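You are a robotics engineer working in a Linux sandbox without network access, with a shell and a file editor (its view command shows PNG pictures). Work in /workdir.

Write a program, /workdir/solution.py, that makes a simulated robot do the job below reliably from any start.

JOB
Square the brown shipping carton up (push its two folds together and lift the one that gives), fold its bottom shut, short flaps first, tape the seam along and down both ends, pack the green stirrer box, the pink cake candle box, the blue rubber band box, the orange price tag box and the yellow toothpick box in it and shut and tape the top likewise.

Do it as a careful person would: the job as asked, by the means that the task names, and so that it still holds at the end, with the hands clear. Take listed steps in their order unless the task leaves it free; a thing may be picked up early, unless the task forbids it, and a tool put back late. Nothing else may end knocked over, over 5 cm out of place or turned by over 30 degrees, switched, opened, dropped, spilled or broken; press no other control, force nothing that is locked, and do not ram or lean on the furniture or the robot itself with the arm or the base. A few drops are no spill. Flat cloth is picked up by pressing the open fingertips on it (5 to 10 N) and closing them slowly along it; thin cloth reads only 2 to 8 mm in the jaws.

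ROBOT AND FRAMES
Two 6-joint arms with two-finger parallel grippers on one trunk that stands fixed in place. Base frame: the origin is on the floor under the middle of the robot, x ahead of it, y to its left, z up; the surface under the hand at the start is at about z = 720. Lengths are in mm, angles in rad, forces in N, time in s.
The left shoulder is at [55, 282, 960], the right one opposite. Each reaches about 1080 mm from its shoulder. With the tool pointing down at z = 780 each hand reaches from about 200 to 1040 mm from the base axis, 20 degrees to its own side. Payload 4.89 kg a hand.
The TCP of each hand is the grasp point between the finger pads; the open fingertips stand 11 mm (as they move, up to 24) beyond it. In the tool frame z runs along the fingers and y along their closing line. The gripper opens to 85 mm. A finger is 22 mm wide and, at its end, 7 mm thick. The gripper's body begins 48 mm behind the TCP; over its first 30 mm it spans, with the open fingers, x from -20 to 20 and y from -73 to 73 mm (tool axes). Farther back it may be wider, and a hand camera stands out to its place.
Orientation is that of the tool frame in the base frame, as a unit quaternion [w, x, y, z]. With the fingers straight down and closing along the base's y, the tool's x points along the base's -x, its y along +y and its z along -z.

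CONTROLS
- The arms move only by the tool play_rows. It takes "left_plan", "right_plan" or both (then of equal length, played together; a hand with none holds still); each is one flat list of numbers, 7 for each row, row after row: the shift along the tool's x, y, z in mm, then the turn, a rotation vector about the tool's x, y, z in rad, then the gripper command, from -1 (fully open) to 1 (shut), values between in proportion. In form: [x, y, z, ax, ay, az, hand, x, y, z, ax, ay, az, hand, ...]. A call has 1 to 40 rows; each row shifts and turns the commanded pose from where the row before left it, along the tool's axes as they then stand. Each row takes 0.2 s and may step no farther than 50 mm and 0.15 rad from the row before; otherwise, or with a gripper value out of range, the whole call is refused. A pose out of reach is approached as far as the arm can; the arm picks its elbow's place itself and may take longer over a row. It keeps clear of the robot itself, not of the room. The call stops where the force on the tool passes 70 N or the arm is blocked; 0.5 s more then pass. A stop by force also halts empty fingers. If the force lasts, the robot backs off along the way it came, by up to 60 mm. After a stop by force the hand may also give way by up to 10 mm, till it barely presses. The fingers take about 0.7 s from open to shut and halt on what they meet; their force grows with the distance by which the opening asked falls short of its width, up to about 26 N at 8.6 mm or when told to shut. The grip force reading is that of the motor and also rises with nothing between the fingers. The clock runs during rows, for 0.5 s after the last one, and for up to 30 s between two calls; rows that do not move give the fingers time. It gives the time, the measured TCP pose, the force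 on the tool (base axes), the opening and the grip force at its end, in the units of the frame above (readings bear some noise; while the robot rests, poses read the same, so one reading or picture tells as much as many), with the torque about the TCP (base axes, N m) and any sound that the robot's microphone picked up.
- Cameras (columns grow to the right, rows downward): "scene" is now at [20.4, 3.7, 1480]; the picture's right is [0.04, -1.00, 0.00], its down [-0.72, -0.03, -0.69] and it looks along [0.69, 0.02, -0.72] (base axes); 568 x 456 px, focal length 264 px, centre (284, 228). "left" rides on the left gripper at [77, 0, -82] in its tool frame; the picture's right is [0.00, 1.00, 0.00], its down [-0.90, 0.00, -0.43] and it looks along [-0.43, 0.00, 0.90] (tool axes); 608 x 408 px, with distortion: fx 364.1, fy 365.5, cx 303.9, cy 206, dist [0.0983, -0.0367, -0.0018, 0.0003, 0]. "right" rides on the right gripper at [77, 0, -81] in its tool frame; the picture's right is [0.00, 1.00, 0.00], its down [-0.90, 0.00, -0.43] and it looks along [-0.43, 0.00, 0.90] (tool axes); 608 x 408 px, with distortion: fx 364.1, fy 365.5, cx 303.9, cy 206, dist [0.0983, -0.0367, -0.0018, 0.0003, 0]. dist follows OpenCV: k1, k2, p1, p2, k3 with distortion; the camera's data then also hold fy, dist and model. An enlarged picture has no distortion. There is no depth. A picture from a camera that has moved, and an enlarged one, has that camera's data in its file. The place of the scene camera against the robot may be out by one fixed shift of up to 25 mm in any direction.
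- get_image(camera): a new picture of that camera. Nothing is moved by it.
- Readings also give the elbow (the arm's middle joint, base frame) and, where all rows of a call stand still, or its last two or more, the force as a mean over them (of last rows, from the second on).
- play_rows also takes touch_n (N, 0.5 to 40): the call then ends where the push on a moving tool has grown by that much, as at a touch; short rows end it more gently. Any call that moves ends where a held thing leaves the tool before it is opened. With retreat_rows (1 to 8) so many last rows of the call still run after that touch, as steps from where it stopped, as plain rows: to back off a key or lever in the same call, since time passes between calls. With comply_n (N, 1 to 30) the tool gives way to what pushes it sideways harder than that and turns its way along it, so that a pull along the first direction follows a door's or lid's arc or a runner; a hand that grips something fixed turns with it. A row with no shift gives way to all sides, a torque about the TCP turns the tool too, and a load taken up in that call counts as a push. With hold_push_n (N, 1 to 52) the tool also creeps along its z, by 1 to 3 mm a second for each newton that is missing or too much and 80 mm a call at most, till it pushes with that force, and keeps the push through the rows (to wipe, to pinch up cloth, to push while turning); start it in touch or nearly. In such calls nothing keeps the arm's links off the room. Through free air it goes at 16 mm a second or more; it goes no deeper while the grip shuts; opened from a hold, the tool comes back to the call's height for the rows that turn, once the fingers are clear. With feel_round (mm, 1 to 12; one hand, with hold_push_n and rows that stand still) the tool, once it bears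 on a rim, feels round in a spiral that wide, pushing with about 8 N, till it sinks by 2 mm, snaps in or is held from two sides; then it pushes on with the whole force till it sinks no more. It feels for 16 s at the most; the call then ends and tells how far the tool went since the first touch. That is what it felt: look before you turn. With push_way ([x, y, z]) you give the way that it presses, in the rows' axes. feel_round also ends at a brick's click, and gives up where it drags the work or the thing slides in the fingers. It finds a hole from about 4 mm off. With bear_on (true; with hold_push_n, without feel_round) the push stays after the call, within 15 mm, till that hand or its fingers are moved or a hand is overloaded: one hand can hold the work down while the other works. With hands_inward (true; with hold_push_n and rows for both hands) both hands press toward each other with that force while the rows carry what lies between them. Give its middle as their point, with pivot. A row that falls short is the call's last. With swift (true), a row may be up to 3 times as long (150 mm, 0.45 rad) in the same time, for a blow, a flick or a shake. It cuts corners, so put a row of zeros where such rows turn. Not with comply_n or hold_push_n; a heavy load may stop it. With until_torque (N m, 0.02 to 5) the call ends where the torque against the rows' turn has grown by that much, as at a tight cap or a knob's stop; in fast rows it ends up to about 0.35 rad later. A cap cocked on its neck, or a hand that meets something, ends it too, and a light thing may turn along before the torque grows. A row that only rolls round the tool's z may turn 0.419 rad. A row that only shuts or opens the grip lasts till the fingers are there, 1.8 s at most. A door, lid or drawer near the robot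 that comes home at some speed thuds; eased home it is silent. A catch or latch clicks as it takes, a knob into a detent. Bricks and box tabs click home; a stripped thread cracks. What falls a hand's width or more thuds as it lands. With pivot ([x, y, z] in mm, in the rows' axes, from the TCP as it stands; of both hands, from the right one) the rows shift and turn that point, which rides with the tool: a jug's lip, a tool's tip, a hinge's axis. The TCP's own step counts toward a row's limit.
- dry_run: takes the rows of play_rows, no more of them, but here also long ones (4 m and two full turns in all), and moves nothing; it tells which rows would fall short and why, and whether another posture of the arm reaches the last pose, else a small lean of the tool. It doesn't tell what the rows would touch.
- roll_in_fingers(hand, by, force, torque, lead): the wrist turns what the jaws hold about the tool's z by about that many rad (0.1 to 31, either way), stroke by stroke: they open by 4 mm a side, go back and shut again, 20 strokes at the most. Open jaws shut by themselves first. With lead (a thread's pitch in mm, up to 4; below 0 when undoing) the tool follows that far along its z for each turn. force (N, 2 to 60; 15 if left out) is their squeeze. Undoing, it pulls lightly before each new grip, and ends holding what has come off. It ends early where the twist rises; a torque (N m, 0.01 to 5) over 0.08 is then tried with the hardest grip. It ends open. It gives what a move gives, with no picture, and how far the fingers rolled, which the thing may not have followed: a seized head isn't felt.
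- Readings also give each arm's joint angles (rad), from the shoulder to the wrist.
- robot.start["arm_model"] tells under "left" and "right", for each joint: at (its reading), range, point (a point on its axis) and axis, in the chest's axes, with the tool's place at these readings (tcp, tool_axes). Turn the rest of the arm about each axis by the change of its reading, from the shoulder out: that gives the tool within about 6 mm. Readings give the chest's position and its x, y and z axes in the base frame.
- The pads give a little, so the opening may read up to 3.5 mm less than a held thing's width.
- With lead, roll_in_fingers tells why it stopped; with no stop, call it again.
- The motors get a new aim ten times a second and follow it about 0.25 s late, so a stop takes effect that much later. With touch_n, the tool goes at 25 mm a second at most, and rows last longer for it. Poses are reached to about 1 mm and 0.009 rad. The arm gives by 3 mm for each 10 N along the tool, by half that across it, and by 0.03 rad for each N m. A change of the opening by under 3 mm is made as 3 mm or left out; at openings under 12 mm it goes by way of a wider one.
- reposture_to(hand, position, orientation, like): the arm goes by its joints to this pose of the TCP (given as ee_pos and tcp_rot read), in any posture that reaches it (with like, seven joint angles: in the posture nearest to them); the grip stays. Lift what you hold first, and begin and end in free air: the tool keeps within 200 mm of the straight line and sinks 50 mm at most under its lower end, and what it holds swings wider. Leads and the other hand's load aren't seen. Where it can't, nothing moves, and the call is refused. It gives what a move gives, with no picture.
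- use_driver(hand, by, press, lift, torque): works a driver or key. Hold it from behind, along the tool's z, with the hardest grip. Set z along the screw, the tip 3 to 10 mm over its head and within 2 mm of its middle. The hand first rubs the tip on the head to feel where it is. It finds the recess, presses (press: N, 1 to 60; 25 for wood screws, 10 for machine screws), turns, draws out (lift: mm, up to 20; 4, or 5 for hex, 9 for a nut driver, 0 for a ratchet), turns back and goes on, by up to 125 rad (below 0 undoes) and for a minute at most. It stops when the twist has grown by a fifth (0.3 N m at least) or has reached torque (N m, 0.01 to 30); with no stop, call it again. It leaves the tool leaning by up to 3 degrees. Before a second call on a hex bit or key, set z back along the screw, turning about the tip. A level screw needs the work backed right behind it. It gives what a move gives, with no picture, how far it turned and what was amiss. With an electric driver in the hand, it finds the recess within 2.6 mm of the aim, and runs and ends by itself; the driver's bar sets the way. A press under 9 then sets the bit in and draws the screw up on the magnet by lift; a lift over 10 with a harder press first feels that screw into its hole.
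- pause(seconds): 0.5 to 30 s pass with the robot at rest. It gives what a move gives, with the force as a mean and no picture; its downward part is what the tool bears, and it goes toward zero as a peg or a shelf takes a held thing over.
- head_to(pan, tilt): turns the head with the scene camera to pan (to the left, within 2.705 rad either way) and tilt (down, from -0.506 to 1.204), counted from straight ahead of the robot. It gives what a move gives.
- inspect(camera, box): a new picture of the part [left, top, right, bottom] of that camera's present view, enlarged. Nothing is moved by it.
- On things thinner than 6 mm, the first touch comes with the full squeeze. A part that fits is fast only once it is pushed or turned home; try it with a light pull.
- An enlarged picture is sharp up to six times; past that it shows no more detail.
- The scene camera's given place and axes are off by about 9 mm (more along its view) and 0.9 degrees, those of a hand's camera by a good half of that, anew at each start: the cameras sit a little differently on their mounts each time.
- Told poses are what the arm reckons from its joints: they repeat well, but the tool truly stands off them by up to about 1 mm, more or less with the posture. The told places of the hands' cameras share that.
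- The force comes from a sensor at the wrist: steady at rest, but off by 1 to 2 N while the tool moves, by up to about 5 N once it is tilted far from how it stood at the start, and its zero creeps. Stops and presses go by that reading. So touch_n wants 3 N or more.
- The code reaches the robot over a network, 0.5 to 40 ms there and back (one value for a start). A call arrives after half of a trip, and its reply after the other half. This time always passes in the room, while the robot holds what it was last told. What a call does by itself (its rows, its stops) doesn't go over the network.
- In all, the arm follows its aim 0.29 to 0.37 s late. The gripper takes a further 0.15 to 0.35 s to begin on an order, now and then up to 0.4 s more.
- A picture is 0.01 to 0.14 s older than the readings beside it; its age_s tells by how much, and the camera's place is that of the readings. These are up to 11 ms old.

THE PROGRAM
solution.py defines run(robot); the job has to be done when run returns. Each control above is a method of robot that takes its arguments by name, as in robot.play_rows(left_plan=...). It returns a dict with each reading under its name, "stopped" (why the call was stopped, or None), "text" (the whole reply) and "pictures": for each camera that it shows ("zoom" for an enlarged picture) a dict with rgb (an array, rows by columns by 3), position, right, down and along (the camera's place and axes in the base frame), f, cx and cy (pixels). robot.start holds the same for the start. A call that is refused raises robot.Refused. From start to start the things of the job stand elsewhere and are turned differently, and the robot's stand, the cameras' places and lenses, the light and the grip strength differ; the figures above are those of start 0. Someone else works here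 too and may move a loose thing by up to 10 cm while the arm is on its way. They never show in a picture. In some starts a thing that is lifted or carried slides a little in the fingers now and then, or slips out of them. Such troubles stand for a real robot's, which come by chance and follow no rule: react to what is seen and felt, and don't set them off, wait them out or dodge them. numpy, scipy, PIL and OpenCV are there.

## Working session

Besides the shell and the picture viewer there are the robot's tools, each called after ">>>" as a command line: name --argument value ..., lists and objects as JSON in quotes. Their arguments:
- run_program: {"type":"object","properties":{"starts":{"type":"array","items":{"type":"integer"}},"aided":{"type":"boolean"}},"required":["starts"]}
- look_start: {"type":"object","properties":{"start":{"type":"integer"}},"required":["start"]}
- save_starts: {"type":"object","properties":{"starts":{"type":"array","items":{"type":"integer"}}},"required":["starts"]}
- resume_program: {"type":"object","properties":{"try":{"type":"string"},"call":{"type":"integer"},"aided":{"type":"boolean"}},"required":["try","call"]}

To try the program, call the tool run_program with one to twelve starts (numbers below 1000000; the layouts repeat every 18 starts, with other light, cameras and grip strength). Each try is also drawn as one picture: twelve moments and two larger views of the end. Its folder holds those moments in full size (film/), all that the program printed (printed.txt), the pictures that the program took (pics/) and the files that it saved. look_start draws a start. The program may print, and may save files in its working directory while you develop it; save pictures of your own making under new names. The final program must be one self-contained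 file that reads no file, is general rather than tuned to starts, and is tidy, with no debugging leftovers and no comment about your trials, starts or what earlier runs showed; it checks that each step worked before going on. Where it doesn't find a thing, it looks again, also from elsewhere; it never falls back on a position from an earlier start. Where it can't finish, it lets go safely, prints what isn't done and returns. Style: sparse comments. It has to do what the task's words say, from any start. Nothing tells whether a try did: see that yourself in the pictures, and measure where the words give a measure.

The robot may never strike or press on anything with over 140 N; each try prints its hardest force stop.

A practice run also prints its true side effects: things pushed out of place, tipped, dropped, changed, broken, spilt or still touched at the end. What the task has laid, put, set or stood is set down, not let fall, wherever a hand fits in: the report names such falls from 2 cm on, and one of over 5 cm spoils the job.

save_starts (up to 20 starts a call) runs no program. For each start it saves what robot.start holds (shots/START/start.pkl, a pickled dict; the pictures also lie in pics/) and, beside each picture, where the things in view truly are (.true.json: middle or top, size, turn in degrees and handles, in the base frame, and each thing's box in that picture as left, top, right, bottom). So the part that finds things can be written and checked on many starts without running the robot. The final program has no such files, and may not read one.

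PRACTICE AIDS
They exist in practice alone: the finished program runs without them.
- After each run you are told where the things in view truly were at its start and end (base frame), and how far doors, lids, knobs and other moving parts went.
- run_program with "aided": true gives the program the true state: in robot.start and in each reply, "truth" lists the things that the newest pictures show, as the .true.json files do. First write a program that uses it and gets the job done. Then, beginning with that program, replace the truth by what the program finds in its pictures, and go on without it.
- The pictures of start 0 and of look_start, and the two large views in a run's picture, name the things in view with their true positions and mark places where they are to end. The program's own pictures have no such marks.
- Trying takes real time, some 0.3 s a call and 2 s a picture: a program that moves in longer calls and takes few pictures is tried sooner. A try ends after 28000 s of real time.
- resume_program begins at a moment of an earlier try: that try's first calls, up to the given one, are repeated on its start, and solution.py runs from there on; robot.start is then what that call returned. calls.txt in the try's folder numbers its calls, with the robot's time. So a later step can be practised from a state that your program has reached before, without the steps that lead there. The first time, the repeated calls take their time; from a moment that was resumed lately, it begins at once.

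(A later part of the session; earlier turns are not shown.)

>>> run_program --starts '[10236,10255,10274,10293,10312,10331,10408,10427,10446,10473,10492,10511]'

```text
start 10236: the program ran to its end; ended at 618 s after 396 calls; force stops 0; side effects: none; picture: runs/082_start10236/film.png
truly, at the start (base frame, mm): brown shipping carton middle [795.0, 8.0, 722.0], turned -72.0 degrees; green stirrer box middle [708.0, 220.0, 747.0], turned 69.0 degrees; brown shipping carton inside top [752.0, -5.0, 793.0], turned -72.0 degrees; pink cake candle box middle [810.0, 222.0, 745.0], turned -86.0 degrees; blue rubber band box middle [845.0, -316.0, 749.0], turned -91.0 degrees; orange price tag box middle [898.0, 199.0, 746.0], turned 126.0 degrees; yellow toothpick box middle [755.0, -320.0, 747.0], turned -85.0 degrees; brown shipping carton back bottom flap middle [755.0, -151.0, 731.0], turned to 0.0 degrees (shut 90.0, open 0.0); brown shipping carton front bottom flap middle [713.0, -18.0, 722.0], turned to 0.0 degrees (shut 90.0, open 0.0); short goods board middle [803.0, -318.0, 726.0], turned -88.0 degrees; brown shipping carton back wall middle [837.0, -125.0, 731.0], turned to 178.0 degrees (shut 90.0, open 0.0); brown shipping carton left bottom flap middle [706.0, 17.0, 728.0], turned to 0.0 degrees (shut 90.0, open 0.0); long goods board middle [850.0, 222.0, 730.0], turned -90.0 degrees; brown shipping carton left wall middle [784.0, 42.0, 728.0], turned to 2.0 degrees (shut 90.0, open 0.0); brown shipping carton left top flap middle [863.0, 67.0, 728.0], turned to 0.0 degrees (shut 90.0, open 0.0); brown shipping carton back top flap middle [919.0, -99.0, 731.0], turned to 0.0 degrees (shut 90.0, open 0.0)
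truly, at the end (base frame, mm): brown shipping carton middle [752.0, 18.0, 772.0], turned -4.0 degrees; green stirrer box middle [797.0, -56.0, 742.0], turned 86.0 degrees; brown shipping carton front top flap middle [750.0, -18.0, 823.0], turned to 90.3 degrees (shut 90.0, open 0.0); red tape gun middle [890.0, -499.0, 749.0], turned -2.0 degrees; long goods board middle [850.0, 222.0, 730.0], turned -90.0 degrees; brown shipping carton left top flap middle [680.0, -48.0, 819.0], turned to 90.0 degrees (shut 90.0, open 0.0); brown shipping carton right top flap middle [821.0, -60.0, 819.0], turned to 90.0 degrees (shut 90.0, open 0.0); brown shipping carton back top flap middle [751.0, -90.0, 823.0], turned to 90.2 degrees (shut 90.0, open 0.0); brown shipping carton front bottom flap middle [750.0, -18.0, 722.0], turned to 90.0 degrees (shut 90.0, open 0.0); brown shipping carton left wall middle [644.0, -47.0, 772.0], turned to 87.3 degrees (shut 90.0, open 0.0); short goods board middle [803.0, -318.0, 726.0], turned -88.0 degrees; brown shipping carton right wall middle [857.0, -61.0, 772.0], turned to 87.3 degrees (shut 90.0, open 0.0); rubber ball middle [975.0, 222.0, 754.0], turned -90.0 degrees; brown shipping carton left bottom flap middle [680.0, -48.0, 725.0], turned to 89.7 degrees (shut 90.0, open 0.0); brown shipping carton back wall middle [749.0, -126.0, 772.0], turned to 92.7 degrees (shut 90.0, open 0.0)
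truly, parts that move: brown shipping carton back bottom flap turns from 90 (shut) to 0 (open) degrees: 0 at the start, 0 to 90.4 on the way, 90 at the end; brown shipping carton front bottom flap turns from 90 (shut) to 0 (open) degrees: 0 at the start, 0 to 90.3 on the way, 90 at the end; brown shipping carton back wall turns from 90 (shut) to 0 (open) degrees: 178 at the start, 45 to 178 on the way, 92.7 at the end; brown shipping carton left bottom flap turns from 90 (shut) to 0 (open) degrees: 0 at the start, 0 to 92.9 on the way, 89.7 at the end; brown shipping carton left wall turns from 90 (shut) to 0 (open) degrees: 2 at the start, 2 to 135 on the way, 87.3 at the end; brown shipping carton left top flap turns from 90 (shut) to 0 (open) degrees: 0 at the start, 0 to 90 on the way, 90 at the end; brown shipping carton back top flap turns from 90 (shut) to 0 (open) degrees: 0 at the start, -96.8 to 90.3 on the way, 90.2 at the end; brown shipping carton right bottom flap turns from 90 (shut) to 0 (open) degrees: -0 at the start, -0 to 91.2 on the way, 89.7 at the end
The carton is packed, shut and taped.

start 10255: the program ran to its end; ended at 617 s after 393 calls; force stops 0; side effects: none; picture: runs/082_start10255/film.png
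truly, at the start (base frame, mm): brown shipping carton middle [792.0, 17.0, 722.0], turned -99.0 degrees; green stirrer box middle [725.0, 222.0, 747.0], turned -92.0 degrees; brown shipping carton inside top [748.0, 24.0, 793.0], turned -99.0 degrees; pink cake candle box middle [810.0, 222.0, 745.0], turned -86.0 degrees; blue rubber band box middle [840.0, -330.0, 749.0], turned -95.0 degrees; orange price tag box middle [897.0, 265.0, 746.0], turned -80.0 degrees; yellow toothpick box middle [750.0, -327.0, 747.0], turned -89.0 degrees; short goods board middle [798.0, -329.0, 726.0], turned -92.0 degrees; brown shipping carton right bottom flap middle [682.0, -142.0, 724.0], turned to -0.0 degrees (shut 90.0, open 0.0); brown shipping carton right wall middle [763.0, -156.0, 724.0], turned to 2.0 degrees (shut 90.0, open 0.0); brown shipping carton back wall middle [769.0, -121.0, 731.0], turned to 178.0 degrees (shut 90.0, open 0.0); brown shipping carton back bottom flap middle [684.0, -107.0, 731.0], turned to 0.0 degrees (shut 90.0, open 0.0); brown shipping carton right top flap middle [845.0, -169.0, 724.0], turned to -0.0 degrees (shut 90.0, open 0.0); brown shipping carton back top flap middle [854.0, -135.0, 731.0], turned to 0.0 degrees (shut 90.0, open 0.0); red tape gun middle [849.0, -483.0, 749.0], turned 4.0 degrees; brown shipping carton left bottom flap middle [716.0, 65.0, 728.0], turned to 0.0 degrees (shut 90.0, open 0.0)
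truly, at the end (base frame, mm): brown shipping carton middle [753.0, 9.0, 772.0], turned -3.0 degrees; green stirrer box middle [802.0, -65.0, 742.0], turned -92.0 degrees; brown shipping carton front top flap middle [752.0, -27.0, 823.0], turned to 90.3 degrees (shut 90.0, open 0.0); red tape gun middle [854.0, -496.0, 749.0], turned -7.0 degrees; brown shipping carton left top flap middle [682.0, -58.0, 819.0], turned to 90.0 degrees (shut 90.0, open 0.0); long goods board middle [850.0, 222.0, 730.0], turned -90.0 degrees; brown shipping carton right top flap middle [824.0, -68.0, 819.0], turned to 90.0 degrees (shut 90.0, open 0.0); brown shipping carton back top flap middle [754.0, -99.0, 823.0], turned to 90.2 degrees (shut 90.0, open 0.0); brown shipping carton front bottom flap middle [752.0, -27.0, 722.0], turned to 90.0 degrees (shut 90.0, open 0.0); short goods board middle [798.0, -329.0, 726.0], turned -92.0 degrees; brown shipping carton left wall middle [646.0, -58.0, 772.0], turned to 87.3 degrees (shut 90.0, open 0.0); brown shipping carton right wall middle [860.0, -68.0, 772.0], turned to 87.3 degrees (shut 90.0, open 0.0); rubber ball middle [975.0, 222.0, 754.0], turned -90.0 degrees; brown shipping carton back wall middle [752.0, -135.0, 772.0], turned to 92.7 degrees (shut 90.0, open 0.0)
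truly, parts that move: brown shipping carton right bottom flap turns from 90 (shut) to 0 (open) degrees: -0 at the start, -0 to 90.9 on the way, 89.7 at the end; brown shipping carton right wall turns from 90 (shut) to 0 (open) degrees: 2 at the start, 2 to 134.8 on the way, 87.3 at the end; brown shipping carton back wall turns from 90 (shut) to 0 (open) degrees: 178 at the start, 45.2 to 178 on the way, 92.7 at the end; brown shipping carton back bottom flap turns from 90 (shut) to 0 (open) degrees: 0 at the start, 0 to 90.4 on the way, 90 at the end; brown shipping carton right top flap turns from 90 (shut) to 0 (open) degrees: -0 at the start, -0 to 90 on the way, 90 at the end; brown shipping carton back top flap turns from 90 (shut) to 0 (open) degrees: 0 at the start, -95.2 to 90.3 on the way, 90.2 at the end; brown shipping carton left bottom flap turns from 90 (shut) to 0 (open) degrees: 0 at the start, 0 to 90.8 on the way, 89.7 at the end; brown shipping carton left wall turns from 90 (shut) to 0 (open) degrees: 2 at the start, 2 to 134.8 on the way, 87.3 at the end
The carton is packed, shut and taped.

start 10274: the program ran to its end; ended at 600 s after 391 calls; force stops 0; side effects: none; picture: runs/082_start10274/film.png
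truly, at the start (base frame, mm): brown shipping carton middle [769.0, 6.0, 722.0], turned -93.0 degrees; green stirrer box middle [611.0, 241.0, 747.0], turned -76.0 degrees; brown shipping carton inside top [725.0, 9.0, 793.0], turned -93.0 degrees; pink cake candle box middle [710.0, 222.0, 745.0], turned -86.0 degrees; blue rubber band box middle [759.0, -325.0, 749.0], turned -99.0 degrees; orange price tag box middle [792.0, 222.0, 746.0], turned -93.0 degrees; yellow toothpick box middle [670.0, -315.0, 747.0], turned -93.0 degrees; long goods board middle [750.0, 222.0, 730.0], turned -90.0 degrees; rubber ball middle [875.0, 222.0, 754.0], turned -90.0 degrees; short goods board middle [717.0, -320.0, 726.0], turned -96.0 degrees; brown shipping carton back bottom flap middle [675.0, -129.0, 731.0], turned to 0.0 degrees (shut 90.0, open 0.0); brown shipping carton back wall middle [761.0, -134.0, 731.0], turned to 178.0 degrees (shut 90.0, open 0.0); brown shipping carton back top flap middle [847.0, -138.0, 731.0], turned to 0.0 degrees (shut 90.0, open 0.0); brown shipping carton left bottom flap middle [689.0, 46.0, 728.0], turned to 0.0 degrees (shut 90.0, open 0.0); red tape gun middle [748.0, -485.0, 749.0], turned 8.0 degrees; brown shipping carton left wall middle [771.0, 41.0, 728.0], turned to 2.0 degrees (shut 90.0, open 0.0)
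truly, at the end (base frame, mm): brown shipping carton middle [693.0, 12.0, 772.0], turned -3.0 degrees; brown shipping carton front top flap middle [692.0, -24.0, 823.0], turned to 90.3 degrees (shut 90.0, open 0.0); red tape gun middle [752.0, -501.0, 749.0], turned -7.0 degrees; long goods board middle [750.0, 222.0, 730.0], turned -90.0 degrees; brown shipping carton left top flap middle [622.0, -55.0, 819.0], turned to 90.0 degrees (shut 90.0, open 0.0); brown shipping carton right top flap middle [764.0, -65.0, 819.0], turned to 90.0 degrees (shut 90.0, open 0.0); brown shipping carton back top flap middle [694.0, -96.0, 823.0], turned to 90.2 degrees (shut 90.0, open 0.0); rubber ball middle [875.0, 222.0, 754.0], turned -90.0 degrees; brown shipping carton left wall middle [586.0, -54.0, 772.0], turned to 87.3 degrees (shut 90.0, open 0.0); short goods board middle [717.0, -320.0, 726.0], turned -96.0 degrees; brown shipping carton right wall middle [800.0, -66.0, 772.0], turned to 87.3 degrees (shut 90.0, open 0.0); brown shipping carton left bottom flap middle [622.0, -55.0, 725.0], turned to 89.7 degrees (shut 90.0, open 0.0); brown shipping carton back wall middle [692.0, -132.0, 772.0], turned to 92.7 degrees (shut 90.0, open 0.0)
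truly, parts that move: brown shipping carton back bottom flap turns from 90 (shut) to 0 (open) degrees: 0 at the start, 0 to 90.4 on the way, 90 at the end; brown shipping carton back wall turns from 90 (shut) to 0 (open) degrees: 178 at the start, 45.3 to 178 on the way, 92.7 at the end; brown shipping carton back top flap turns from 90 (shut) to 0 (open) degrees: 0 at the start, -96.1 to 90.4 on the way, 90.2 at the end; brown shipping carton left bottom flap turns from 90 (shut) to 0 (open) degrees: 0 at the start, 0 to 93.1 on the way, 89.7 at the end; brown shipping carton left wall turns from 90 (shut) to 0 (open) degrees: 2 at the start, 2 to 134.7 on the way, 87.3 at the end; brown shipping carton right bottom flap turns from 90 (shut) to 0 (open) degrees: -0 at the start, -0 to 92.3 on the way, 89.7 at the end; brown shipping carton front bottom flap turns from 90 (shut) to 0 (open) degrees: 0 at the start, 0 to 90.3 on the way, 90 at the end; brown shipping carton right wall turns from 90 (shut) to 0 (open) degrees: 2 at the start, 2 to 134.7 on the way, 87.3 at the end
The carton is packed, shut and taped.

start 10293: the program ran to its end; ended at 614 s after 392 calls; force stops 0; side effects: none; picture: runs/082_start10293/film.png
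truly, at the start (base frame, mm): brown shipping carton middle [762.0, -97.0, 722.0], turned -96.0 degrees; green stirrer box middle [609.0, 152.0, 747.0], turned -104.0 degrees; brown shipping carton inside top [718.0, -93.0, 793.0], turned -96.0 degrees; pink cake candle box middle [707.0, 113.0, 745.0], turned -88.0 degrees; blue rubber band box middle [745.0, -402.0, 749.0], turned -95.0 degrees; orange price tag box middle [789.0, 110.0, 746.0], turned -95.0 degrees; yellow toothpick box middle [655.0, -398.0, 747.0], turned -89.0 degrees; short goods board middle [703.0, -401.0, 726.0], turned -92.0 degrees; brown shipping carton back bottom flap middle [662.0, -228.0, 731.0], turned to 0.0 degrees (shut 90.0, open 0.0); brown shipping carton back wall middle [748.0, -237.0, 731.0], turned to 178.0 degrees (shut 90.0, open 0.0); brown shipping carton back top flap middle [834.0, -245.0, 731.0], turned to 0.0 degrees (shut 90.0, open 0.0); long goods board middle [747.0, 112.0, 730.0], turned -92.0 degrees; red tape gun middle [760.0, -573.0, 749.0], turned 10.0 degrees; brown shipping carton front bottom flap middle [677.0, -89.0, 722.0], turned to 0.0 degrees (shut 90.0, open 0.0); brown shipping carton left bottom flap middle [684.0, -54.0, 728.0], turned to 0.0 degrees (shut 90.0, open 0.0); brown shipping carton left wall middle [766.0, -62.0, 728.0], turned to 2.0 degrees (shut 90.0, open 0.0)
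truly, at the end (base frame, mm): brown shipping carton middle [692.0, -47.0, 772.0], turned -3.0 degrees; brown shipping carton front top flap middle [691.0, -83.0, 823.0], turned to 90.3 degrees (shut 90.0, open 0.0); long goods board middle [747.0, 112.0, 730.0], turned -92.0 degrees; red tape gun middle [767.0, -589.0, 749.0], turned -6.0 degrees; brown shipping carton left top flap middle [621.0, -114.0, 819.0], turned to 90.0 degrees (shut 90.0, open 0.0); brown shipping carton right top flap middle [763.0, -124.0, 819.0], turned to 90.0 degrees (shut 90.0, open 0.0); rubber ball middle [872.0, 107.0, 754.0], turned -92.0 degrees; brown shipping carton back top flap middle [693.0, -155.0, 823.0], turned to 90.2 degrees (shut 90.0, open 0.0); brown shipping carton front bottom flap middle [691.0, -83.0, 722.0], turned to 90.0 degrees (shut 90.0, open 0.0); brown shipping carton left wall middle [585.0, -114.0, 772.0], turned to 87.3 degrees (shut 90.0, open 0.0); brown shipping carton right wall middle [799.0, -124.0, 772.0], turned to 87.3 degrees (shut 90.0, open 0.0); short goods board middle [703.0, -401.0, 726.0], turned -92.0 degrees; brown shipping carton left bottom flap middle [621.0, -114.0, 725.0], turned to 89.7 degrees (shut 90.0, open 0.0); brown shipping carton back wall middle [692.0, -191.0, 772.0], turned to 92.7 degrees (shut 90.0, open 0.0)
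truly, parts that move: brown shipping carton back bottom flap turns from 90 (shut) to 0 (open) degrees: 0 at the start, 0 to 90.3 on the way, 90 at the end; brown shipping carton back wall turns from 90 (shut) to 0 (open) degrees: 178 at the start, 45 to 178 on the way, 92.7 at the end; brown shipping carton back top flap turns from 90 (shut) to 0 (open) degrees: 0 at the start, -95.8 to 90.3 on the way, 90.2 at the end; brown shipping carton front bottom flap turns from 90 (shut) to 0 (open) degrees: 0 at the start, 0 to 90.3 on the way, 90 at the end; brown shipping carton left bottom flap turns from 90 (shut) to 0 (open) degrees: 0 at the start, 0 to 91.2 on the way, 89.7 at the end; brown shipping carton left wall turns from 90 (shut) to 0 (open) degrees: 2 at the start, 2 to 135 on the way, 87.3 at the end; brown shipping carton right bottom flap turns from 90 (shut) to 0 (open) degrees: -0 at the start, -0 to 90.3 on the way, 89.7 at the end; brown shipping carton right wall turns from 90 (shut) to 0 (open) degrees: 2 at the start, 2 to 135 on the way, 87.3 at the end
The carton is packed, shut and taped.

start 10312: the program ran to its end; ended at 602 s after 396 calls; force stops 0; side effects: none; picture: runs/082_start10312/film.png
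truly, at the start (base frame, mm): brown shipping carton middle [793.0, -46.0, 722.0], turned -89.0 degrees; green stirrer box middle [662.0, 178.0, 747.0], turned -94.0 degrees; brown shipping carton inside top [749.0, -47.0, 793.0], turned -89.0 degrees; pink cake candle box middle [747.0, 176.0, 745.0], turned -88.0 degrees; blue rubber band box middle [764.0, -378.0, 749.0], turned -95.0 degrees; orange price tag box middle [829.0, 174.0, 746.0], turned -95.0 degrees; yellow toothpick box middle [674.0, -376.0, 747.0], turned -89.0 degrees; short goods board middle [722.0, -377.0, 726.0], turned -92.0 degrees; brown shipping carton back bottom flap middle [709.0, -188.0, 731.0], turned to 0.0 degrees (shut 90.0, open 0.0); brown shipping carton back wall middle [796.0, -186.0, 731.0], turned to 178.0 degrees (shut 90.0, open 0.0); long goods board middle [787.0, 175.0, 730.0], turned -92.0 degrees; brown shipping carton right top flap middle [879.0, -220.0, 724.0], turned to -0.0 degrees (shut 90.0, open 0.0); brown shipping carton back top flap middle [882.0, -185.0, 731.0], turned to 0.0 degrees (shut 90.0, open 0.0); red tape gun middle [804.0, -539.0, 749.0], turned 10.0 degrees; brown shipping carton front bottom flap middle [707.0, -48.0, 722.0], turned to 0.0 degrees (shut 90.0, open 0.0); brown shipping carton left bottom flap middle [710.0, -13.0, 728.0], turned to 0.0 degrees (shut 90.0, open 0.0)
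truly, at the end (base frame, mm): brown shipping carton middle [701.0, -37.0, 772.0], turned -4.0 degrees; green stirrer box middle [746.0, -112.0, 742.0], turned -94.0 degrees; brown shipping carton front top flap middle [699.0, -73.0, 823.0], turned to 90.3 degrees (shut 90.0, open 0.0); red tape gun middle [816.0, -553.0, 749.0], turned -6.0 degrees; brown shipping carton left top flap middle [629.0, -103.0, 819.0], turned to 90.0 degrees (shut 90.0, open 0.0); long goods board middle [787.0, 175.0, 730.0], turned -92.0 degrees; brown shipping carton right top flap middle [770.0, -116.0, 819.0], turned to 90.0 degrees (shut 90.0, open 0.0); brown shipping carton back top flap middle [700.0, -145.0, 823.0], turned to 90.2 degrees (shut 90.0, open 0.0); brown shipping carton front bottom flap middle [699.0, -73.0, 722.0], turned to 90.0 degrees (shut 90.0, open 0.0); brown shipping carton left wall middle [593.0, -102.0, 772.0], turned to 87.3 degrees (shut 90.0, open 0.0); short goods board middle [722.0, -377.0, 726.0], turned -92.0 degrees; brown shipping carton right wall middle [806.0, -117.0, 772.0], turned to 87.3 degrees (shut 90.0, open 0.0); rubber ball middle [912.0, 171.0, 754.0], turned -92.0 degrees; brown shipping carton left bottom flap middle [629.0, -103.0, 725.0], turned to 89.7 degrees (shut 90.0, open 0.0); brown shipping carton back wall middle [698.0, -181.0, 772.0], turned to 92.7 degrees (shut 90.0, open 0.0)
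truly, parts that move: brown shipping carton back bottom flap turns from 90 (shut) to 0 (open) degrees: 0 at the start, 0 to 90.4 on the way, 90 at the end; brown shipping carton back wall turns from 90 (shut) to 0 (open) degrees: 178 at the start, 45.2 to 178 on the way, 92.7 at the end; brown shipping carton right top flap turns from 90 (shut) to 0 (open) degrees: -0 at the start, -0 to 90.9 on the way, 90 at the end; brown shipping carton back top flap turns from 90 (shut) to 0 (open) degrees: 0 at the start, -96.1 to 90.3 on the way, 90.2 at the end; brown shipping carton front bottom flap turns from 90 (shut) to 0 (open) degrees: 0 at the start, 0 to 90.3 on the way, 90 at the end; brown shipping carton left bottom flap turns from 90 (shut) to 0 (open) degrees: 0 at the start, 0 to 92.3 on the way, 89.7 at the end; brown shipping carton right bottom flap turns from 90 (shut) to 0 (open) degrees: -0 at the start, -0 to 90.5 on the way, 89.7 at the end; brown shipping carton left wall turns from 90 (shut) to 0 (open) degrees: 2 at the start, 2 to 134.8 on the way, 87.3 at the end
The carton is packed, shut and taped.

start 10331: the program ran to its end; ended at 628 s after 387 calls; force stops 0; side effects: none; picture: runs/082_start10331/film.png
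truly, at the start (base frame, mm): brown shipping carton middle [769.0, -8.0, 722.0], turned -84.0 degrees; green stirrer box middle [673.0, 216.0, 747.0], turned -90.0 degrees; brown shipping carton inside top [725.0, -12.0, 793.0], turned -84.0 degrees; pink cake candle box middle [758.0, 218.0, 745.0], turned -84.0 degrees; blue rubber band box middle [805.0, -317.0, 749.0], turned -92.0 degrees; orange price tag box middle [840.0, 221.0, 746.0], turned -91.0 degrees; yellow toothpick box middle [715.0, -319.0, 747.0], turned -86.0 degrees; brown shipping carton back bottom flap middle [698.0, -156.0, 731.0], turned to 0.0 degrees (shut 90.0, open 0.0); brown shipping carton back wall middle [784.0, -147.0, 731.0], turned to 178.0 degrees (shut 90.0, open 0.0); brown shipping carton front bottom flap middle [683.0, -17.0, 722.0], turned to 0.0 degrees (shut 90.0, open 0.0); short goods board middle [763.0, -318.0, 726.0], turned -89.0 degrees; brown shipping carton left bottom flap middle [683.0, 19.0, 728.0], turned to 0.0 degrees (shut 90.0, open 0.0); long goods board middle [798.0, 220.0, 730.0], turned -88.0 degrees; brown shipping carton left wall middle [765.0, 27.0, 728.0], turned to 2.0 degrees (shut 90.0, open 0.0); brown shipping carton back top flap middle [870.0, -138.0, 731.0], turned to 0.0 degrees (shut 90.0, open 0.0); rubber ball middle [923.0, 224.0, 754.0], turned -88.0 degrees
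truly, at the end (base frame, mm): brown shipping carton middle [705.0, 12.0, 772.0], turned -4.0 degrees; brown shipping carton front top flap middle [703.0, -24.0, 823.0], turned to 90.3 degrees (shut 90.0, open 0.0); red tape gun middle [814.0, -498.0, 749.0], turned -5.0 degrees; long goods board middle [798.0, 220.0, 730.0], turned -88.0 degrees; brown shipping carton left top flap middle [633.0, -54.0, 819.0], turned to 90.0 degrees (shut 90.0, open 0.0); brown shipping carton right top flap middle [775.0, -66.0, 819.0], turned to 90.0 degrees (shut 90.0, open 0.0); brown shipping carton back top flap middle [705.0, -96.0, 823.0], turned to 90.2 degrees (shut 90.0, open 0.0); brown shipping carton front bottom flap middle [703.0, -24.0, 722.0], turned to 90.0 degrees (shut 90.0, open 0.0); brown shipping carton left wall middle [597.0, -54.0, 772.0], turned to 87.3 degrees (shut 90.0, open 0.0); short goods board middle [763.0, -318.0, 726.0], turned -89.0 degrees; brown shipping carton right wall middle [811.0, -67.0, 772.0], turned to 87.3 degrees (shut 90.0, open 0.0); rubber ball middle [923.0, 224.0, 754.0], turned -88.0 degrees; brown shipping carton back wall middle [703.0, -132.0, 772.0], turned to 92.7 degrees (shut 90.0, open 0.0)
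truly, parts that move: brown shipping carton back bottom flap turns from 90 (shut) to 0 (open) degrees: 0 at the start, 0 to 90.4 on the way, 90 at the end; brown shipping carton back wall turns from 90 (shut) to 0 (open) degrees: 178 at the start, 45 to 178 on the way, 92.7 at the end; brown shipping carton front bottom flap turns from 90 (shut) to 0 (open) degrees: 0 at the start, 0 to 90.3 on the way, 90 at the end; brown shipping carton left bottom flap turns from 90 (shut) to 0 (open) degrees: 0 at the start, 0 to 93.3 on the way, 89.7 at the end; brown shipping carton left wall turns from 90 (shut) to 0 (open) degrees: 2 at the start, 2 to 135 on the way, 87.3 at the end; brown shipping carton back top flap turns from 90 (shut) to 0 (open) degrees: 0 at the start, -96 to 90.3 on the way, 90.2 at the end; brown shipping carton right bottom flap turns from 90 (shut) to 0 (open) degrees: -0 at the start, -0 to 91 on the way, 89.7 at the end; brown shipping carton left top flap turns from 90 (shut) to 0 (open) degrees: 0 at the start, 0 to 90 on the way, 90 at the end
The carton is packed, shut and taped.

start 10408: the program ran to its end; ended at 615 s after 397 calls; force stops 0; side effects: none; picture: runs/082_start10408/film.png
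truly, at the start (base frame, mm): brown shipping carton middle [849.0, -99.0, 722.0], turned -93.0 degrees; green stirrer box middle [709.0, 123.0, 747.0], turned -94.0 degrees; brown shipping carton inside top [805.0, -96.0, 793.0], turned -93.0 degrees; pink cake candle box middle [794.0, 120.0, 745.0], turned -88.0 degrees; blue rubber band box middle [828.0, -400.0, 749.0], turned -95.0 degrees; orange price tag box middle [875.0, 71.0, 746.0], turned -115.0 degrees; yellow toothpick box middle [739.0, -396.0, 747.0], turned -89.0 degrees; long goods board middle [834.0, 118.0, 730.0], turned -92.0 degrees; short goods board middle [787.0, -398.0, 726.0], turned -92.0 degrees; brown shipping carton right bottom flap middle [756.0, -269.0, 724.0], turned to -0.0 degrees (shut 90.0, open 0.0); brown shipping carton back bottom flap middle [754.0, -234.0, 731.0], turned to 0.0 degrees (shut 90.0, open 0.0); rubber ball middle [959.0, 114.0, 754.0], turned -92.0 degrees; brown shipping carton left bottom flap middle [769.0, -59.0, 728.0], turned to 0.0 degrees (shut 90.0, open 0.0); brown shipping carton back wall middle [841.0, -239.0, 731.0], turned to 178.0 degrees (shut 90.0, open 0.0); red tape gun middle [849.0, -576.0, 749.0], turned 4.0 degrees
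truly, at the end (base frame, mm): brown shipping carton middle [752.0, -47.0, 772.0], turned -2.0 degrees; brown shipping carton front top flap middle [751.0, -83.0, 823.0], turned to 90.3 degrees (shut 90.0, open 0.0); long goods board middle [834.0, 118.0, 730.0], turned -92.0 degrees; red tape gun middle [854.0, -589.0, 749.0], turned -7.0 degrees; brown shipping carton left top flap middle [681.0, -115.0, 819.0], turned to 90.0 degrees (shut 90.0, open 0.0); brown shipping carton right top flap middle [824.0, -123.0, 819.0], turned to 90.0 degrees (shut 90.0, open 0.0); brown shipping carton back top flap middle [754.0, -155.0, 823.0], turned to 90.2 degrees (shut 90.0, open 0.0); brown shipping carton front bottom flap middle [751.0, -83.0, 722.0], turned to 90.0 degrees (shut 90.0, open 0.0); rubber ball middle [959.0, 114.0, 754.0], turned -92.0 degrees; brown shipping carton left wall middle [646.0, -115.0, 772.0], turned to 87.3 degrees (shut 90.0, open 0.0); brown shipping carton right wall middle [859.0, -122.0, 772.0], turned to 87.3 degrees (shut 90.0, open 0.0); short goods board middle [787.0, -398.0, 726.0], turned -92.0 degrees; brown shipping carton left bottom flap middle [681.0, -115.0, 725.0], turned to 89.7 degrees (shut 90.0, open 0.0); brown shipping carton back wall middle [753.0, -191.0, 772.0], turned to 92.7 degrees (shut 90.0, open 0.0)
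truly, parts that move: brown shipping carton right bottom flap turns from 90 (shut) to 0 (open) degrees: -0 at the start, -0 to 92.2 on the way, 89.7 at the end; brown shipping carton back bottom flap turns from 90 (shut) to 0 (open) degrees: 0 at the start, 0 to 90.4 on the way, 90 at the end; brown shipping carton left bottom flap turns from 90 (shut) to 0 (open) degrees: 0 at the start, 0 to 93.8 on the way, 89.7 at the end; brown shipping carton back wall turns from 90 (shut) to 0 (open) degrees: 178 at the start, 45.4 to 178 on the way, 92.7 at the end; brown shipping carton left wall turns from 90 (shut) to 0 (open) degrees: 2 at the start, 2 to 134.6 on the way, 87.3 at the end; brown shipping carton front bottom flap turns from 90 (shut) to 0 (open) degrees: 0 at the start, 0 to 90.3 on the way, 90 at the end; brown shipping carton back top flap turns from 90 (shut) to 0 (open) degrees: 0 at the start, -97.4 to 90.3 on the way, 90.2 at the end; brown shipping carton right wall turns from 90 (shut) to 0 (open) degrees: 2 at the start, 2 to 134.6 on the way, 87.3 at the end
The carton is packed, shut and taped.

start 10427: the program ran to its end; ended at 632 s after 407 calls; force stops 0; side effects: none; picture: runs/082_start10427/film.png
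truly, at the start (base frame, mm): brown shipping carton middle [754.0, 24.0, 722.0], turned -88.0 degrees; green stirrer box middle [675.0, 222.0, 747.0], turned -92.0 degrees; brown shipping carton inside top [710.0, 22.0, 793.0], turned -88.0 degrees; pink cake candle box middle [760.0, 222.0, 745.0], turned -86.0 degrees; blue rubber band box middle [753.0, -305.0, 749.0], turned -96.0 degrees; orange price tag box middle [842.0, 222.0, 746.0], turned -93.0 degrees; yellow toothpick box middle [663.0, -301.0, 747.0], turned -90.0 degrees; brown shipping carton back bottom flap middle [672.0, -119.0, 731.0], turned to 0.0 degrees (shut 90.0, open 0.0); brown shipping carton back wall middle [759.0, -116.0, 731.0], turned to 178.0 degrees (shut 90.0, open 0.0); brown shipping carton front bottom flap middle [668.0, 21.0, 722.0], turned to 0.0 degrees (shut 90.0, open 0.0); short goods board middle [711.0, -303.0, 726.0], turned -93.0 degrees; brown shipping carton left bottom flap middle [671.0, 56.0, 728.0], turned to 0.0 degrees (shut 90.0, open 0.0); brown shipping carton left wall middle [753.0, 59.0, 728.0], turned to 2.0 degrees (shut 90.0, open 0.0); brown shipping carton back top flap middle [845.0, -113.0, 731.0], turned to 0.0 degrees (shut 90.0, open 0.0); long goods board middle [800.0, 222.0, 730.0], turned -90.0 degrees; brown shipping carton front top flap middle [840.0, 27.0, 722.0], turned to 0.0 degrees (shut 90.0, open 0.0)
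truly, at the end (base frame, mm): brown shipping carton middle [709.0, 19.0, 772.0], turned -3.0 degrees; green stirrer box middle [756.0, -54.0, 742.0], turned -93.0 degrees; brown shipping carton front top flap middle [706.0, -16.0, 823.0], turned to 90.3 degrees (shut 90.0, open 0.0); red tape gun middle [821.0, -490.0, 749.0], turned -6.0 degrees; long goods board middle [800.0, 222.0, 730.0], turned -90.0 degrees; brown shipping carton left top flap middle [636.0, -47.0, 819.0], turned to 90.0 degrees (shut 90.0, open 0.0); brown shipping carton right top flap middle [778.0, -58.0, 819.0], turned to 90.0 degrees (shut 90.0, open 0.0); brown shipping carton back top flap middle [709.0, -89.0, 823.0], turned to 90.2 degrees (shut 90.0, open 0.0); brown shipping carton front bottom flap middle [706.0, -16.0, 722.0], turned to 90.0 degrees (shut 90.0, open 0.0); brown shipping carton left wall middle [601.0, -46.0, 772.0], turned to 87.3 degrees (shut 90.0, open 0.0); brown shipping carton right wall middle [814.0, -59.0, 772.0], turned to 87.3 degrees (shut 90.0, open 0.0); rubber ball middle [925.0, 222.0, 754.0], turned -90.0 degrees; short goods board middle [711.0, -303.0, 726.0], turned -93.0 degrees; brown shipping carton left bottom flap middle [636.0, -47.0, 725.0], turned to 89.7 degrees (shut 90.0, open 0.0); brown shipping carton back wall middle [706.0, -124.0, 772.0], turned to 92.7 degrees (shut 90.0, open 0.0)
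truly, parts that move: brown shipping carton back bottom flap turns from 90 (shut) to 0 (open) degrees: 0 at the start, 0 to 90.4 on the way, 90 at the end; brown shipping carton back wall turns from 90 (shut) to 0 (open) degrees: 178 at the start, 45.5 to 178 on the way, 92.7 at the end; brown shipping carton front bottom flap turns from 90 (shut) to 0 (open) degrees: 0 at the start, 0 to 90.3 on the way, 90 at the end; brown shipping carton left bottom flap turns from 90 (shut) to 0 (open) degrees: 0 at the start, 0 to 93 on the way, 89.7 at the end; brown shipping carton left wall turns from 90 (shut) to 0 (open) degrees: 2 at the start, 2 to 134.5 on the way, 87.3 at the end; brown shipping carton back top flap turns from 90 (shut) to 0 (open) degrees: 0 at the start, -96.7 to 90.3 on the way, 90.2 at the end; brown shipping carton front top flap turns from 90 (shut) to 0 (open) degrees: 0 at the start, -96.2 to 90.3 on the way, 90.3 at the end; brown shipping carton right bottom flap turns from 90 (shut) to 0 (open) degrees: -0 at the start, -0 to 92.1 on the way, 89.7 at the end
The carton is packed, shut and taped.

start 10446: the program ran to its end; ended at 634 s after 392 calls; force stops 0; side effects: none; picture: runs/082_start10446/film.png
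truly, at the start (base frame, mm): brown shipping carton middle [703.0, -7.0, 722.0], turned -96.0 degrees; green stirrer box middle [615.0, 234.0, 747.0], turned 109.0 degrees; brown shipping carton inside top [659.0, -2.0, 793.0], turned -96.0 degrees; pink cake candle box middle [697.0, 256.0, 745.0], turned -86.0 degrees; blue rubber band box middle [747.0, -319.0, 749.0], turned -90.0 degrees; orange price tag box middle [774.0, 188.0, 746.0], turned 87.0 degrees; yellow toothpick box middle [657.0, -324.0, 747.0], turned -84.0 degrees; brown shipping carton back bottom flap middle [601.0, -136.0, 731.0], turned to 0.0 degrees (shut 90.0, open 0.0); long goods board middle [752.0, 211.0, 730.0], turned -86.0 degrees; brown shipping carton back wall middle [687.0, -146.0, 731.0], turned to 178.0 degrees (shut 90.0, open 0.0); short goods board middle [705.0, -321.0, 726.0], turned -87.0 degrees; brown shipping carton left bottom flap middle [625.0, 37.0, 728.0], turned to 0.0 degrees (shut 90.0, open 0.0); brown shipping carton back top flap middle [773.0, -156.0, 731.0], turned to 0.0 degrees (shut 90.0, open 0.0); brown shipping carton front bottom flap middle [617.0, 3.0, 722.0], turned to 0.0 degrees (shut 90.0, open 0.0); rubber ball middle [877.0, 219.0, 754.0], turned -86.0 degrees; brown shipping carton left wall middle [707.0, 28.0, 728.0], turned to 2.0 degrees (shut 90.0, open 0.0)
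truly, at the end (base frame, mm): brown shipping carton middle [701.0, 10.0, 772.0], turned -2.0 degrees; green stirrer box middle [752.0, -62.0, 742.0], turned 88.0 degrees; brown shipping carton front top flap middle [700.0, -25.0, 823.0], turned to 90.3 degrees (shut 90.0, open 0.0); long goods board middle [752.0, 211.0, 730.0], turned -86.0 degrees; red tape gun middle [767.0, -490.0, 749.0], turned -6.0 degrees; brown shipping carton left top flap middle [630.0, -57.0, 819.0], turned to 90.0 degrees (shut 90.0, open 0.0); brown shipping carton right top flap middle [772.0, -66.0, 819.0], turned to 90.0 degrees (shut 90.0, open 0.0); rubber ball middle [877.0, 219.0, 754.0], turned -86.0 degrees; brown shipping carton back top flap middle [703.0, -98.0, 823.0], turned to 90.2 degrees (shut 90.0, open 0.0); short goods board middle [705.0, -321.0, 726.0], turned -87.0 degrees; brown shipping carton left wall middle [595.0, -57.0, 772.0], turned to 87.3 degrees (shut 90.0, open 0.0); brown shipping carton right wall middle [808.0, -66.0, 772.0], turned to 87.3 degrees (shut 90.0, open 0.0); brown shipping carton left bottom flap middle [630.0, -57.0, 725.0], turned to 89.7 degrees (shut 90.0, open 0.0); brown shipping carton back wall middle [702.0, -133.0, 772.0], turned to 92.7 degrees (shut 90.0, open 0.0); shipping carton leaflet middle [996.0, -116.0, 853.0], turned -85.0 degrees
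truly, parts that move: brown shipping carton back bottom flap turns from 90 (shut) to 0 (open) degrees: 0 at the start, -0.7 to 90.4 on the way, 90 at the end; brown shipping carton back wall turns from 90 (shut) to 0 (open) degrees: 178 at the start, 45.4 to 178 on the way, 92.7 at the end; brown shipping carton left bottom flap turns from 90 (shut) to 0 (open) degrees: 0 at the start, 0 to 91.8 on the way, 89.7 at the end; brown shipping carton back top flap turns from 90 (shut) to 0 (open) degrees: 0 at the start, -95.2 to 90.3 on the way, 90.2 at the end; brown shipping carton front bottom flap turns from 90 (shut) to 0 (open) degrees: 0 at the start, -1.5 to 90.3 on the way, 90 at the end; brown shipping carton left wall turns from 90 (shut) to 0 (open) degrees: 2 at the start, 2 to 134.6 on the way, 87.3 at the end; brown shipping carton right bottom flap turns from 90 (shut) to 0 (open) degrees: -0 at the start, -0 to 91.9 on the way, 89.7 at the end; brown shipping carton left top flap turns from 90 (shut) to 0 (open) degrees: 0 at the start, 0 to 90.1 on the way, 90 at the end
The carton is packed, shut and taped.

start 10473: the program ran to its end; ended at 585 s after 382 calls; force stops 0; side effects: none; picture: runs/082_start10473/film.png
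truly, at the start (base frame, mm): brown shipping carton middle [762.0, -97.0, 722.0], turned -96.0 degrees; green stirrer box middle [609.0, 152.0, 747.0], turned -104.0 degrees; brown shipping carton inside top [718.0, -93.0, 793.0], turned -96.0 degrees; pink cake candle box middle [707.0, 113.0, 745.0], turned -88.0 degrees; blue rubber band box middle [745.0, -402.0, 749.0], turned -95.0 degrees; orange price tag box middle [789.0, 110.0, 746.0], turned -95.0 degrees; yellow toothpick box middle [655.0, -398.0, 747.0], turned -89.0 degrees; brown shipping carton back bottom flap middle [662.0, -228.0, 731.0], turned to 0.0 degrees (shut 90.0, open 0.0); brown shipping carton back wall middle [748.0, -237.0, 731.0], turned to 178.0 degrees (shut 90.0, open 0.0); short goods board middle [703.0, -401.0, 726.0], turned -92.0 degrees; brown shipping carton front bottom flap middle [677.0, -89.0, 722.0], turned to 0.0 degrees (shut 90.0, open 0.0); brown shipping carton back top flap middle [834.0, -245.0, 731.0], turned to 0.0 degrees (shut 90.0, open 0.0); brown shipping carton left bottom flap middle [684.0, -54.0, 728.0], turned to 0.0 degrees (shut 90.0, open 0.0); brown shipping carton left wall middle [766.0, -62.0, 728.0], turned to 2.0 degrees (shut 90.0, open 0.0); brown shipping carton front top flap middle [848.0, -106.0, 722.0], turned to 0.0 degrees (shut 90.0, open 0.0); long goods board middle [747.0, 112.0, 730.0], turned -92.0 degrees
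truly, at the end (base frame, mm): brown shipping carton middle [691.0, -47.0, 772.0], turned -4.0 degrees; brown shipping carton front top flap middle [689.0, -82.0, 823.0], turned to 90.3 degrees (shut 90.0, open 0.0); long goods board middle [747.0, 112.0, 730.0], turned -92.0 degrees; red tape gun middle [765.0, -589.0, 749.0], turned -5.0 degrees; brown shipping carton left top flap middle [619.0, -113.0, 819.0], turned to 90.0 degrees (shut 90.0, open 0.0); brown shipping carton right top flap middle [761.0, -124.0, 819.0], turned to 90.0 degrees (shut 90.0, open 0.0); rubber ball middle [872.0, 107.0, 754.0], turned -92.0 degrees; brown shipping carton back top flap middle [691.0, -155.0, 823.0], turned to 90.2 degrees (shut 90.0, open 0.0); brown shipping carton front bottom flap middle [689.0, -82.0, 722.0], turned to 90.0 degrees (shut 90.0, open 0.0); brown shipping carton left wall middle [584.0, -112.0, 772.0], turned to 87.3 degrees (shut 90.0, open 0.0); brown shipping carton right wall middle [797.0, -125.0, 772.0], turned to 87.3 degrees (shut 90.0, open 0.0); short goods board middle [703.0, -401.0, 726.0], turned -92.0 degrees; brown shipping carton left bottom flap middle [619.0, -113.0, 725.0], turned to 89.7 degrees (shut 90.0, open 0.0); brown shipping carton back wall middle [689.0, -190.0, 772.0], turned to 92.7 degrees (shut 90.0, open 0.0)
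truly, parts that move: brown shipping carton back bottom flap turns from 90 (shut) to 0 (open) degrees: 0 at the start, 0 to 90.4 on the way, 90 at the end; brown shipping carton back wall turns from 90 (shut) to 0 (open) degrees: 178 at the start, 45.2 to 178 on the way, 92.7 at the end; brown shipping carton front bottom flap turns from 90 (shut) to 0 (open) degrees: 0 at the start, 0 to 90.3 on the way, 90 at the end; brown shipping carton back top flap turns from 90 (shut) to 0 (open) degrees: 0 at the start, -96.8 to 90.3 on the way, 90.2 at the end; brown shipping carton left bottom flap turns from 90 (shut) to 0 (open) degrees: 0 at the start, 0 to 91.6 on the way, 89.7 at the end; brown shipping carton left wall turns from 90 (shut) to 0 (open) degrees: 2 at the start, 2 to 134.8 on the way, 87.3 at the end; brown shipping carton front top flap turns from 90 (shut) to 0 (open) degrees: 0 at the start, -95.5 to 90.3 on the way, 90.3 at the end; brown shipping carton right bottom flap turns from 90 (shut) to 0 (open) degrees: -0 at the start, -0 to 90.3 on the way, 89.7 at the end
The carton is packed, shut and taped.

start 10492: the program ran to its end; ended at 660 s after 406 calls; force stops 0; side effects: none; picture: runs/082_start10492/film.png
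truly, at the start (base frame, mm): brown shipping carton middle [793.0, -46.0, 722.0], turned -89.0 degrees; green stirrer box middle [662.0, 178.0, 747.0], turned -94.0 degrees; brown shipping carton inside top [749.0, -47.0, 793.0], turned -89.0 degrees; pink cake candle box middle [747.0, 176.0, 745.0], turned -88.0 degrees; blue rubber band box middle [764.0, -378.0, 749.0], turned -95.0 degrees; orange price tag box middle [829.0, 174.0, 746.0], turned -95.0 degrees; yellow toothpick box middle [674.0, -376.0, 747.0], turned -89.0 degrees; brown shipping carton back bottom flap middle [709.0, -188.0, 731.0], turned to 0.0 degrees (shut 90.0, open 0.0); short goods board middle [722.0, -377.0, 726.0], turned -92.0 degrees; brown shipping carton back wall middle [796.0, -186.0, 731.0], turned to 178.0 degrees (shut 90.0, open 0.0); brown shipping carton back top flap middle [882.0, -185.0, 731.0], turned to 0.0 degrees (shut 90.0, open 0.0); brown shipping carton front bottom flap middle [707.0, -48.0, 722.0], turned to 0.0 degrees (shut 90.0, open 0.0); brown shipping carton left bottom flap middle [710.0, -13.0, 728.0], turned to 0.0 degrees (shut 90.0, open 0.0); long goods board middle [787.0, 175.0, 730.0], turned -92.0 degrees; brown shipping carton left wall middle [793.0, -11.0, 728.0], turned to 2.0 degrees (shut 90.0, open 0.0); red tape gun middle [804.0, -539.0, 749.0], turned 10.0 degrees
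truly, at the end (base frame, mm): brown shipping carton middle [702.0, -38.0, 772.0], turned -3.0 degrees; green stirrer box middle [749.0, -112.0, 742.0], turned -93.0 degrees; brown shipping carton front top flap middle [700.0, -74.0, 823.0], turned to 90.3 degrees (shut 90.0, open 0.0); red tape gun middle [812.0, -553.0, 749.0], turned -6.0 degrees; long goods board middle [787.0, 175.0, 730.0], turned -92.0 degrees; brown shipping carton left top flap middle [630.0, -105.0, 819.0], turned to 90.0 degrees (shut 90.0, open 0.0); brown shipping carton right top flap middle [772.0, -116.0, 819.0], turned to 90.0 degrees (shut 90.0, open 0.0); brown shipping carton back top flap middle [702.0, -146.0, 823.0], turned to 90.2 degrees (shut 90.0, open 0.0); brown shipping carton front bottom flap middle [700.0, -74.0, 722.0], turned to 90.0 degrees (shut 90.0, open 0.0); brown shipping carton left wall middle [595.0, -104.0, 772.0], turned to 87.3 degrees (shut 90.0, open 0.0); short goods board middle [722.0, -377.0, 726.0], turned -92.0 degrees; rubber ball middle [912.0, 171.0, 754.0], turned -92.0 degrees; brown shipping carton right wall middle [808.0, -116.0, 772.0], turned to 87.3 degrees (shut 90.0, open 0.0); brown shipping carton back wall middle [700.0, -182.0, 772.0], turned to 92.7 degrees (shut 90.0, open 0.0)
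truly, parts that move: brown shipping carton back bottom flap turns from 90 (shut) to 0 (open) degrees: 0 at the start, 0 to 90.4 on the way, 90 at the end; brown shipping carton back wall turns from 90 (shut) to 0 (open) degrees: 178 at the start, 45 to 178 on the way, 92.7 at the end; brown shipping carton back top flap turns from 90 (shut) to 0 (open) degrees: 0 at the start, -96.8 to 90.3 on the way, 90.2 at the end; brown shipping carton front bottom flap turns from 90 (shut) to 0 (open) degrees: 0 at the start, 0 to 90.3 on the way, 90 at the end; brown shipping carton left bottom flap turns from 90 (shut) to 0 (open) degrees: 0 at the start, 0 to 93.2 on the way, 89.7 at the end; brown shipping carton left wall turns from 90 (shut) to 0 (open) degrees: 2 at the start, 2 to 135 on the way, 87.3 at the end; brown shipping carton right bottom flap turns from 90 (shut) to 0 (open) degrees: -0 at the start, -0 to 91.6 on the way, 89.7 at the end; brown shipping carton right wall turns from 90 (shut) to 0 (open) degrees: 2 at the start, 2 to 135 on the way, 87.3 at the end
The carton is packed, shut and taped.

start 10511: the program ran to its end; ended at 622 s after 387 calls; force stops 0; side effects: none; picture: runs/082_start10511/film.png
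truly, at the start (base frame, mm): brown shipping carton middle [769.0, -8.0, 722.0], turned -84.0 degrees; green stirrer box middle [673.0, 216.0, 747.0], turned -90.0 degrees; brown shipping carton inside top [725.0, -12.0, 793.0], turned -84.0 degrees; pink cake candle box middle [758.0, 218.0, 745.0], turned -84.0 degrees; blue rubber band box middle [805.0, -317.0, 749.0], turned -92.0 degrees; orange price tag box middle [840.0, 221.0, 746.0], turned -91.0 degrees; yellow toothpick box middle [715.0, -319.0, 747.0], turned -86.0 degrees; long goods board middle [798.0, 220.0, 730.0], turned -88.0 degrees; brown shipping carton back bottom flap middle [698.0, -156.0, 731.0], turned to 0.0 degrees (shut 90.0, open 0.0); rubber ball middle [923.0, 224.0, 754.0], turned -88.0 degrees; short goods board middle [763.0, -318.0, 726.0], turned -89.0 degrees; brown shipping carton back wall middle [784.0, -147.0, 731.0], turned to 178.0 degrees (shut 90.0, open 0.0); brown shipping carton front bottom flap middle [683.0, -17.0, 722.0], turned to 0.0 degrees (shut 90.0, open 0.0); brown shipping carton back top flap middle [870.0, -138.0, 731.0], turned to 0.0 degrees (shut 90.0, open 0.0); brown shipping carton left bottom flap middle [683.0, 19.0, 728.0], turned to 0.0 degrees (shut 90.0, open 0.0); brown shipping carton left wall middle [765.0, 27.0, 728.0], turned to 2.0 degrees (shut 90.0, open 0.0)
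truly, at the end (base frame, mm): brown shipping carton middle [709.0, 12.0, 772.0], turned -4.0 degrees; brown shipping carton front top flap middle [706.0, -24.0, 823.0], turned to 90.3 degrees (shut 90.0, open 0.0); red tape gun middle [813.0, -500.0, 749.0], turned -5.0 degrees; brown shipping carton left top flap middle [636.0, -54.0, 819.0], turned to 90.0 degrees (shut 90.0, open 0.0); long goods board middle [798.0, 220.0, 730.0], turned -88.0 degrees; brown shipping carton right top flap middle [778.0, -66.0, 819.0], turned to 90.0 degrees (shut 90.0, open 0.0); brown shipping carton back top flap middle [708.0, -96.0, 823.0], turned to 90.2 degrees (shut 90.0, open 0.0); brown shipping carton front bottom flap middle [706.0, -24.0, 722.0], turned to 90.0 degrees (shut 90.0, open 0.0); brown shipping carton left wall middle [600.0, -53.0, 772.0], turned to 87.3 degrees (shut 90.0, open 0.0); short goods board middle [763.0, -318.0, 726.0], turned -89.0 degrees; brown shipping carton right wall middle [814.0, -67.0, 772.0], turned to 87.3 degrees (shut 90.0, open 0.0); rubber ball middle [923.0, 224.0, 754.0], turned -88.0 degrees; brown shipping carton left bottom flap middle [636.0, -54.0, 725.0], turned to 89.7 degrees (shut 90.0, open 0.0); brown shipping carton back wall middle [705.0, -132.0, 772.0], turned to 92.7 degrees (shut 90.0, open 0.0)
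truly, parts that move: brown shipping carton back bottom flap turns from 90 (shut) to 0 (open) degrees: 0 at the start, 0 to 90.4 on the way, 90 at the end; brown shipping carton back wall turns from 90 (shut) to 0 (open) degrees: 178 at the start, 45.1 to 178 on the way, 92.7 at the end; brown shipping carton front bottom flap turns from 90 (shut) to 0 (open) degrees: 0 at the start, 0 to 90.3 on the way, 90 at the end; brown shipping carton back top flap turns from 90 (shut) to 0 (open) degrees: 0 at the start, -94.5 to 90.3 on the way, 90.2 at the end; brown shipping carton left bottom flap turns from 90 (shut) to 0 (open) degrees: 0 at the start, 0 to 92.8 on the way, 89.7 at the end; brown shipping carton left wall turns from 90 (shut) to 0 (open) degrees: 2 at the start, 2 to 134.9 on the way, 87.3 at the end; brown shipping carton right bottom flap turns from 90 (shut) to 0 (open) degrees: -0 at the start, -0 to 91.9 on the way, 89.7 at the end; brown shipping carton left top flap turns from 90 (shut) to 0 (open) degrees: 0 at the start, 0 to 90.9 on the way, 90 at the end
The carton is packed, shut and taped.
```

```bash
cd /workdir && python3 dev/ends2.py 082 && python3 -c "
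from PIL import Image
for n in ['end','far','inside']:
    print(n, Image.open('/tmp/%s.png'%n).size)
"; cat dev/ends2.py
```

```text
end (1360, 636)
far (1120, 561)
inside (1280, 642)
# montages: far end (last left-hand picture), final film frame
import sys,glob,cv2,numpy as np
def mont(ims,cols,w,out):
    ims=[cv2.resize(i,(w,int(w*i.shape[0]/i.shape[1])),interpolation=cv2.INTER_AREA) for i in ims]
    h=max(i.shape[0] for i in ims); rows=[]
    ims=[np.pad(i,((0,h-i.shape[0]),(0,0),(0,0))) for i in ims]
    while len(ims)%cols: ims.append(np.zeros_like(ims[0]))
    cv2.imwrite(out,np.vstack([np.hstack(ims[i:i+cols]) for i in range(0,len(ims),cols)]))
far,end=[],[]
for d in sorted(glob.glob('/workdir/runs/%s_*'%sys.argv[1])):
    n=d.split('start')[1]
    im=cv2.imread(sorted(glob.glob(d+'/pics/*_left.png'))[-1]); cv2.putText(im,n,(4,30),0,1,(0,255,255),2); far.append(im)
    im=cv2.imread(sorted(glob.glob(d+'/film/*.png'))[-1]); cv2.putText(im,n,(4,30),0,1,(0,255,255),2); end.append(im)
mont(far,4,280,'/tmp/far.png'); mont(end,4,340,'/tmp/end.png')
inside=[]
for d in sorted(glob.glob('/workdir/runs/%s_*'%sys.argv[1])):
    names=sorted(glob.glob(d+'/pics/*.png'))
    kinds=[p.split('_')[-1][:-4] for p in names]; nums=[int(p.split('/')[-1].split('_')[0]) for p in names]
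    i=max(i for i in range(len(names)-1) if kinds[i]=='left' and kinds[i+1]=='right' and nums[i+1]==nums[i]+1)
    j=max(j for j in range(i) if kinds[j]!='zoom')
    im=cv2.imread(names[j]); cv2.putText(im,d.split('start')[1],(4,30),0,1,(0,255,255),2); inside.append(im)
mont(inside,4,320,'/tmp/inside.png')
```

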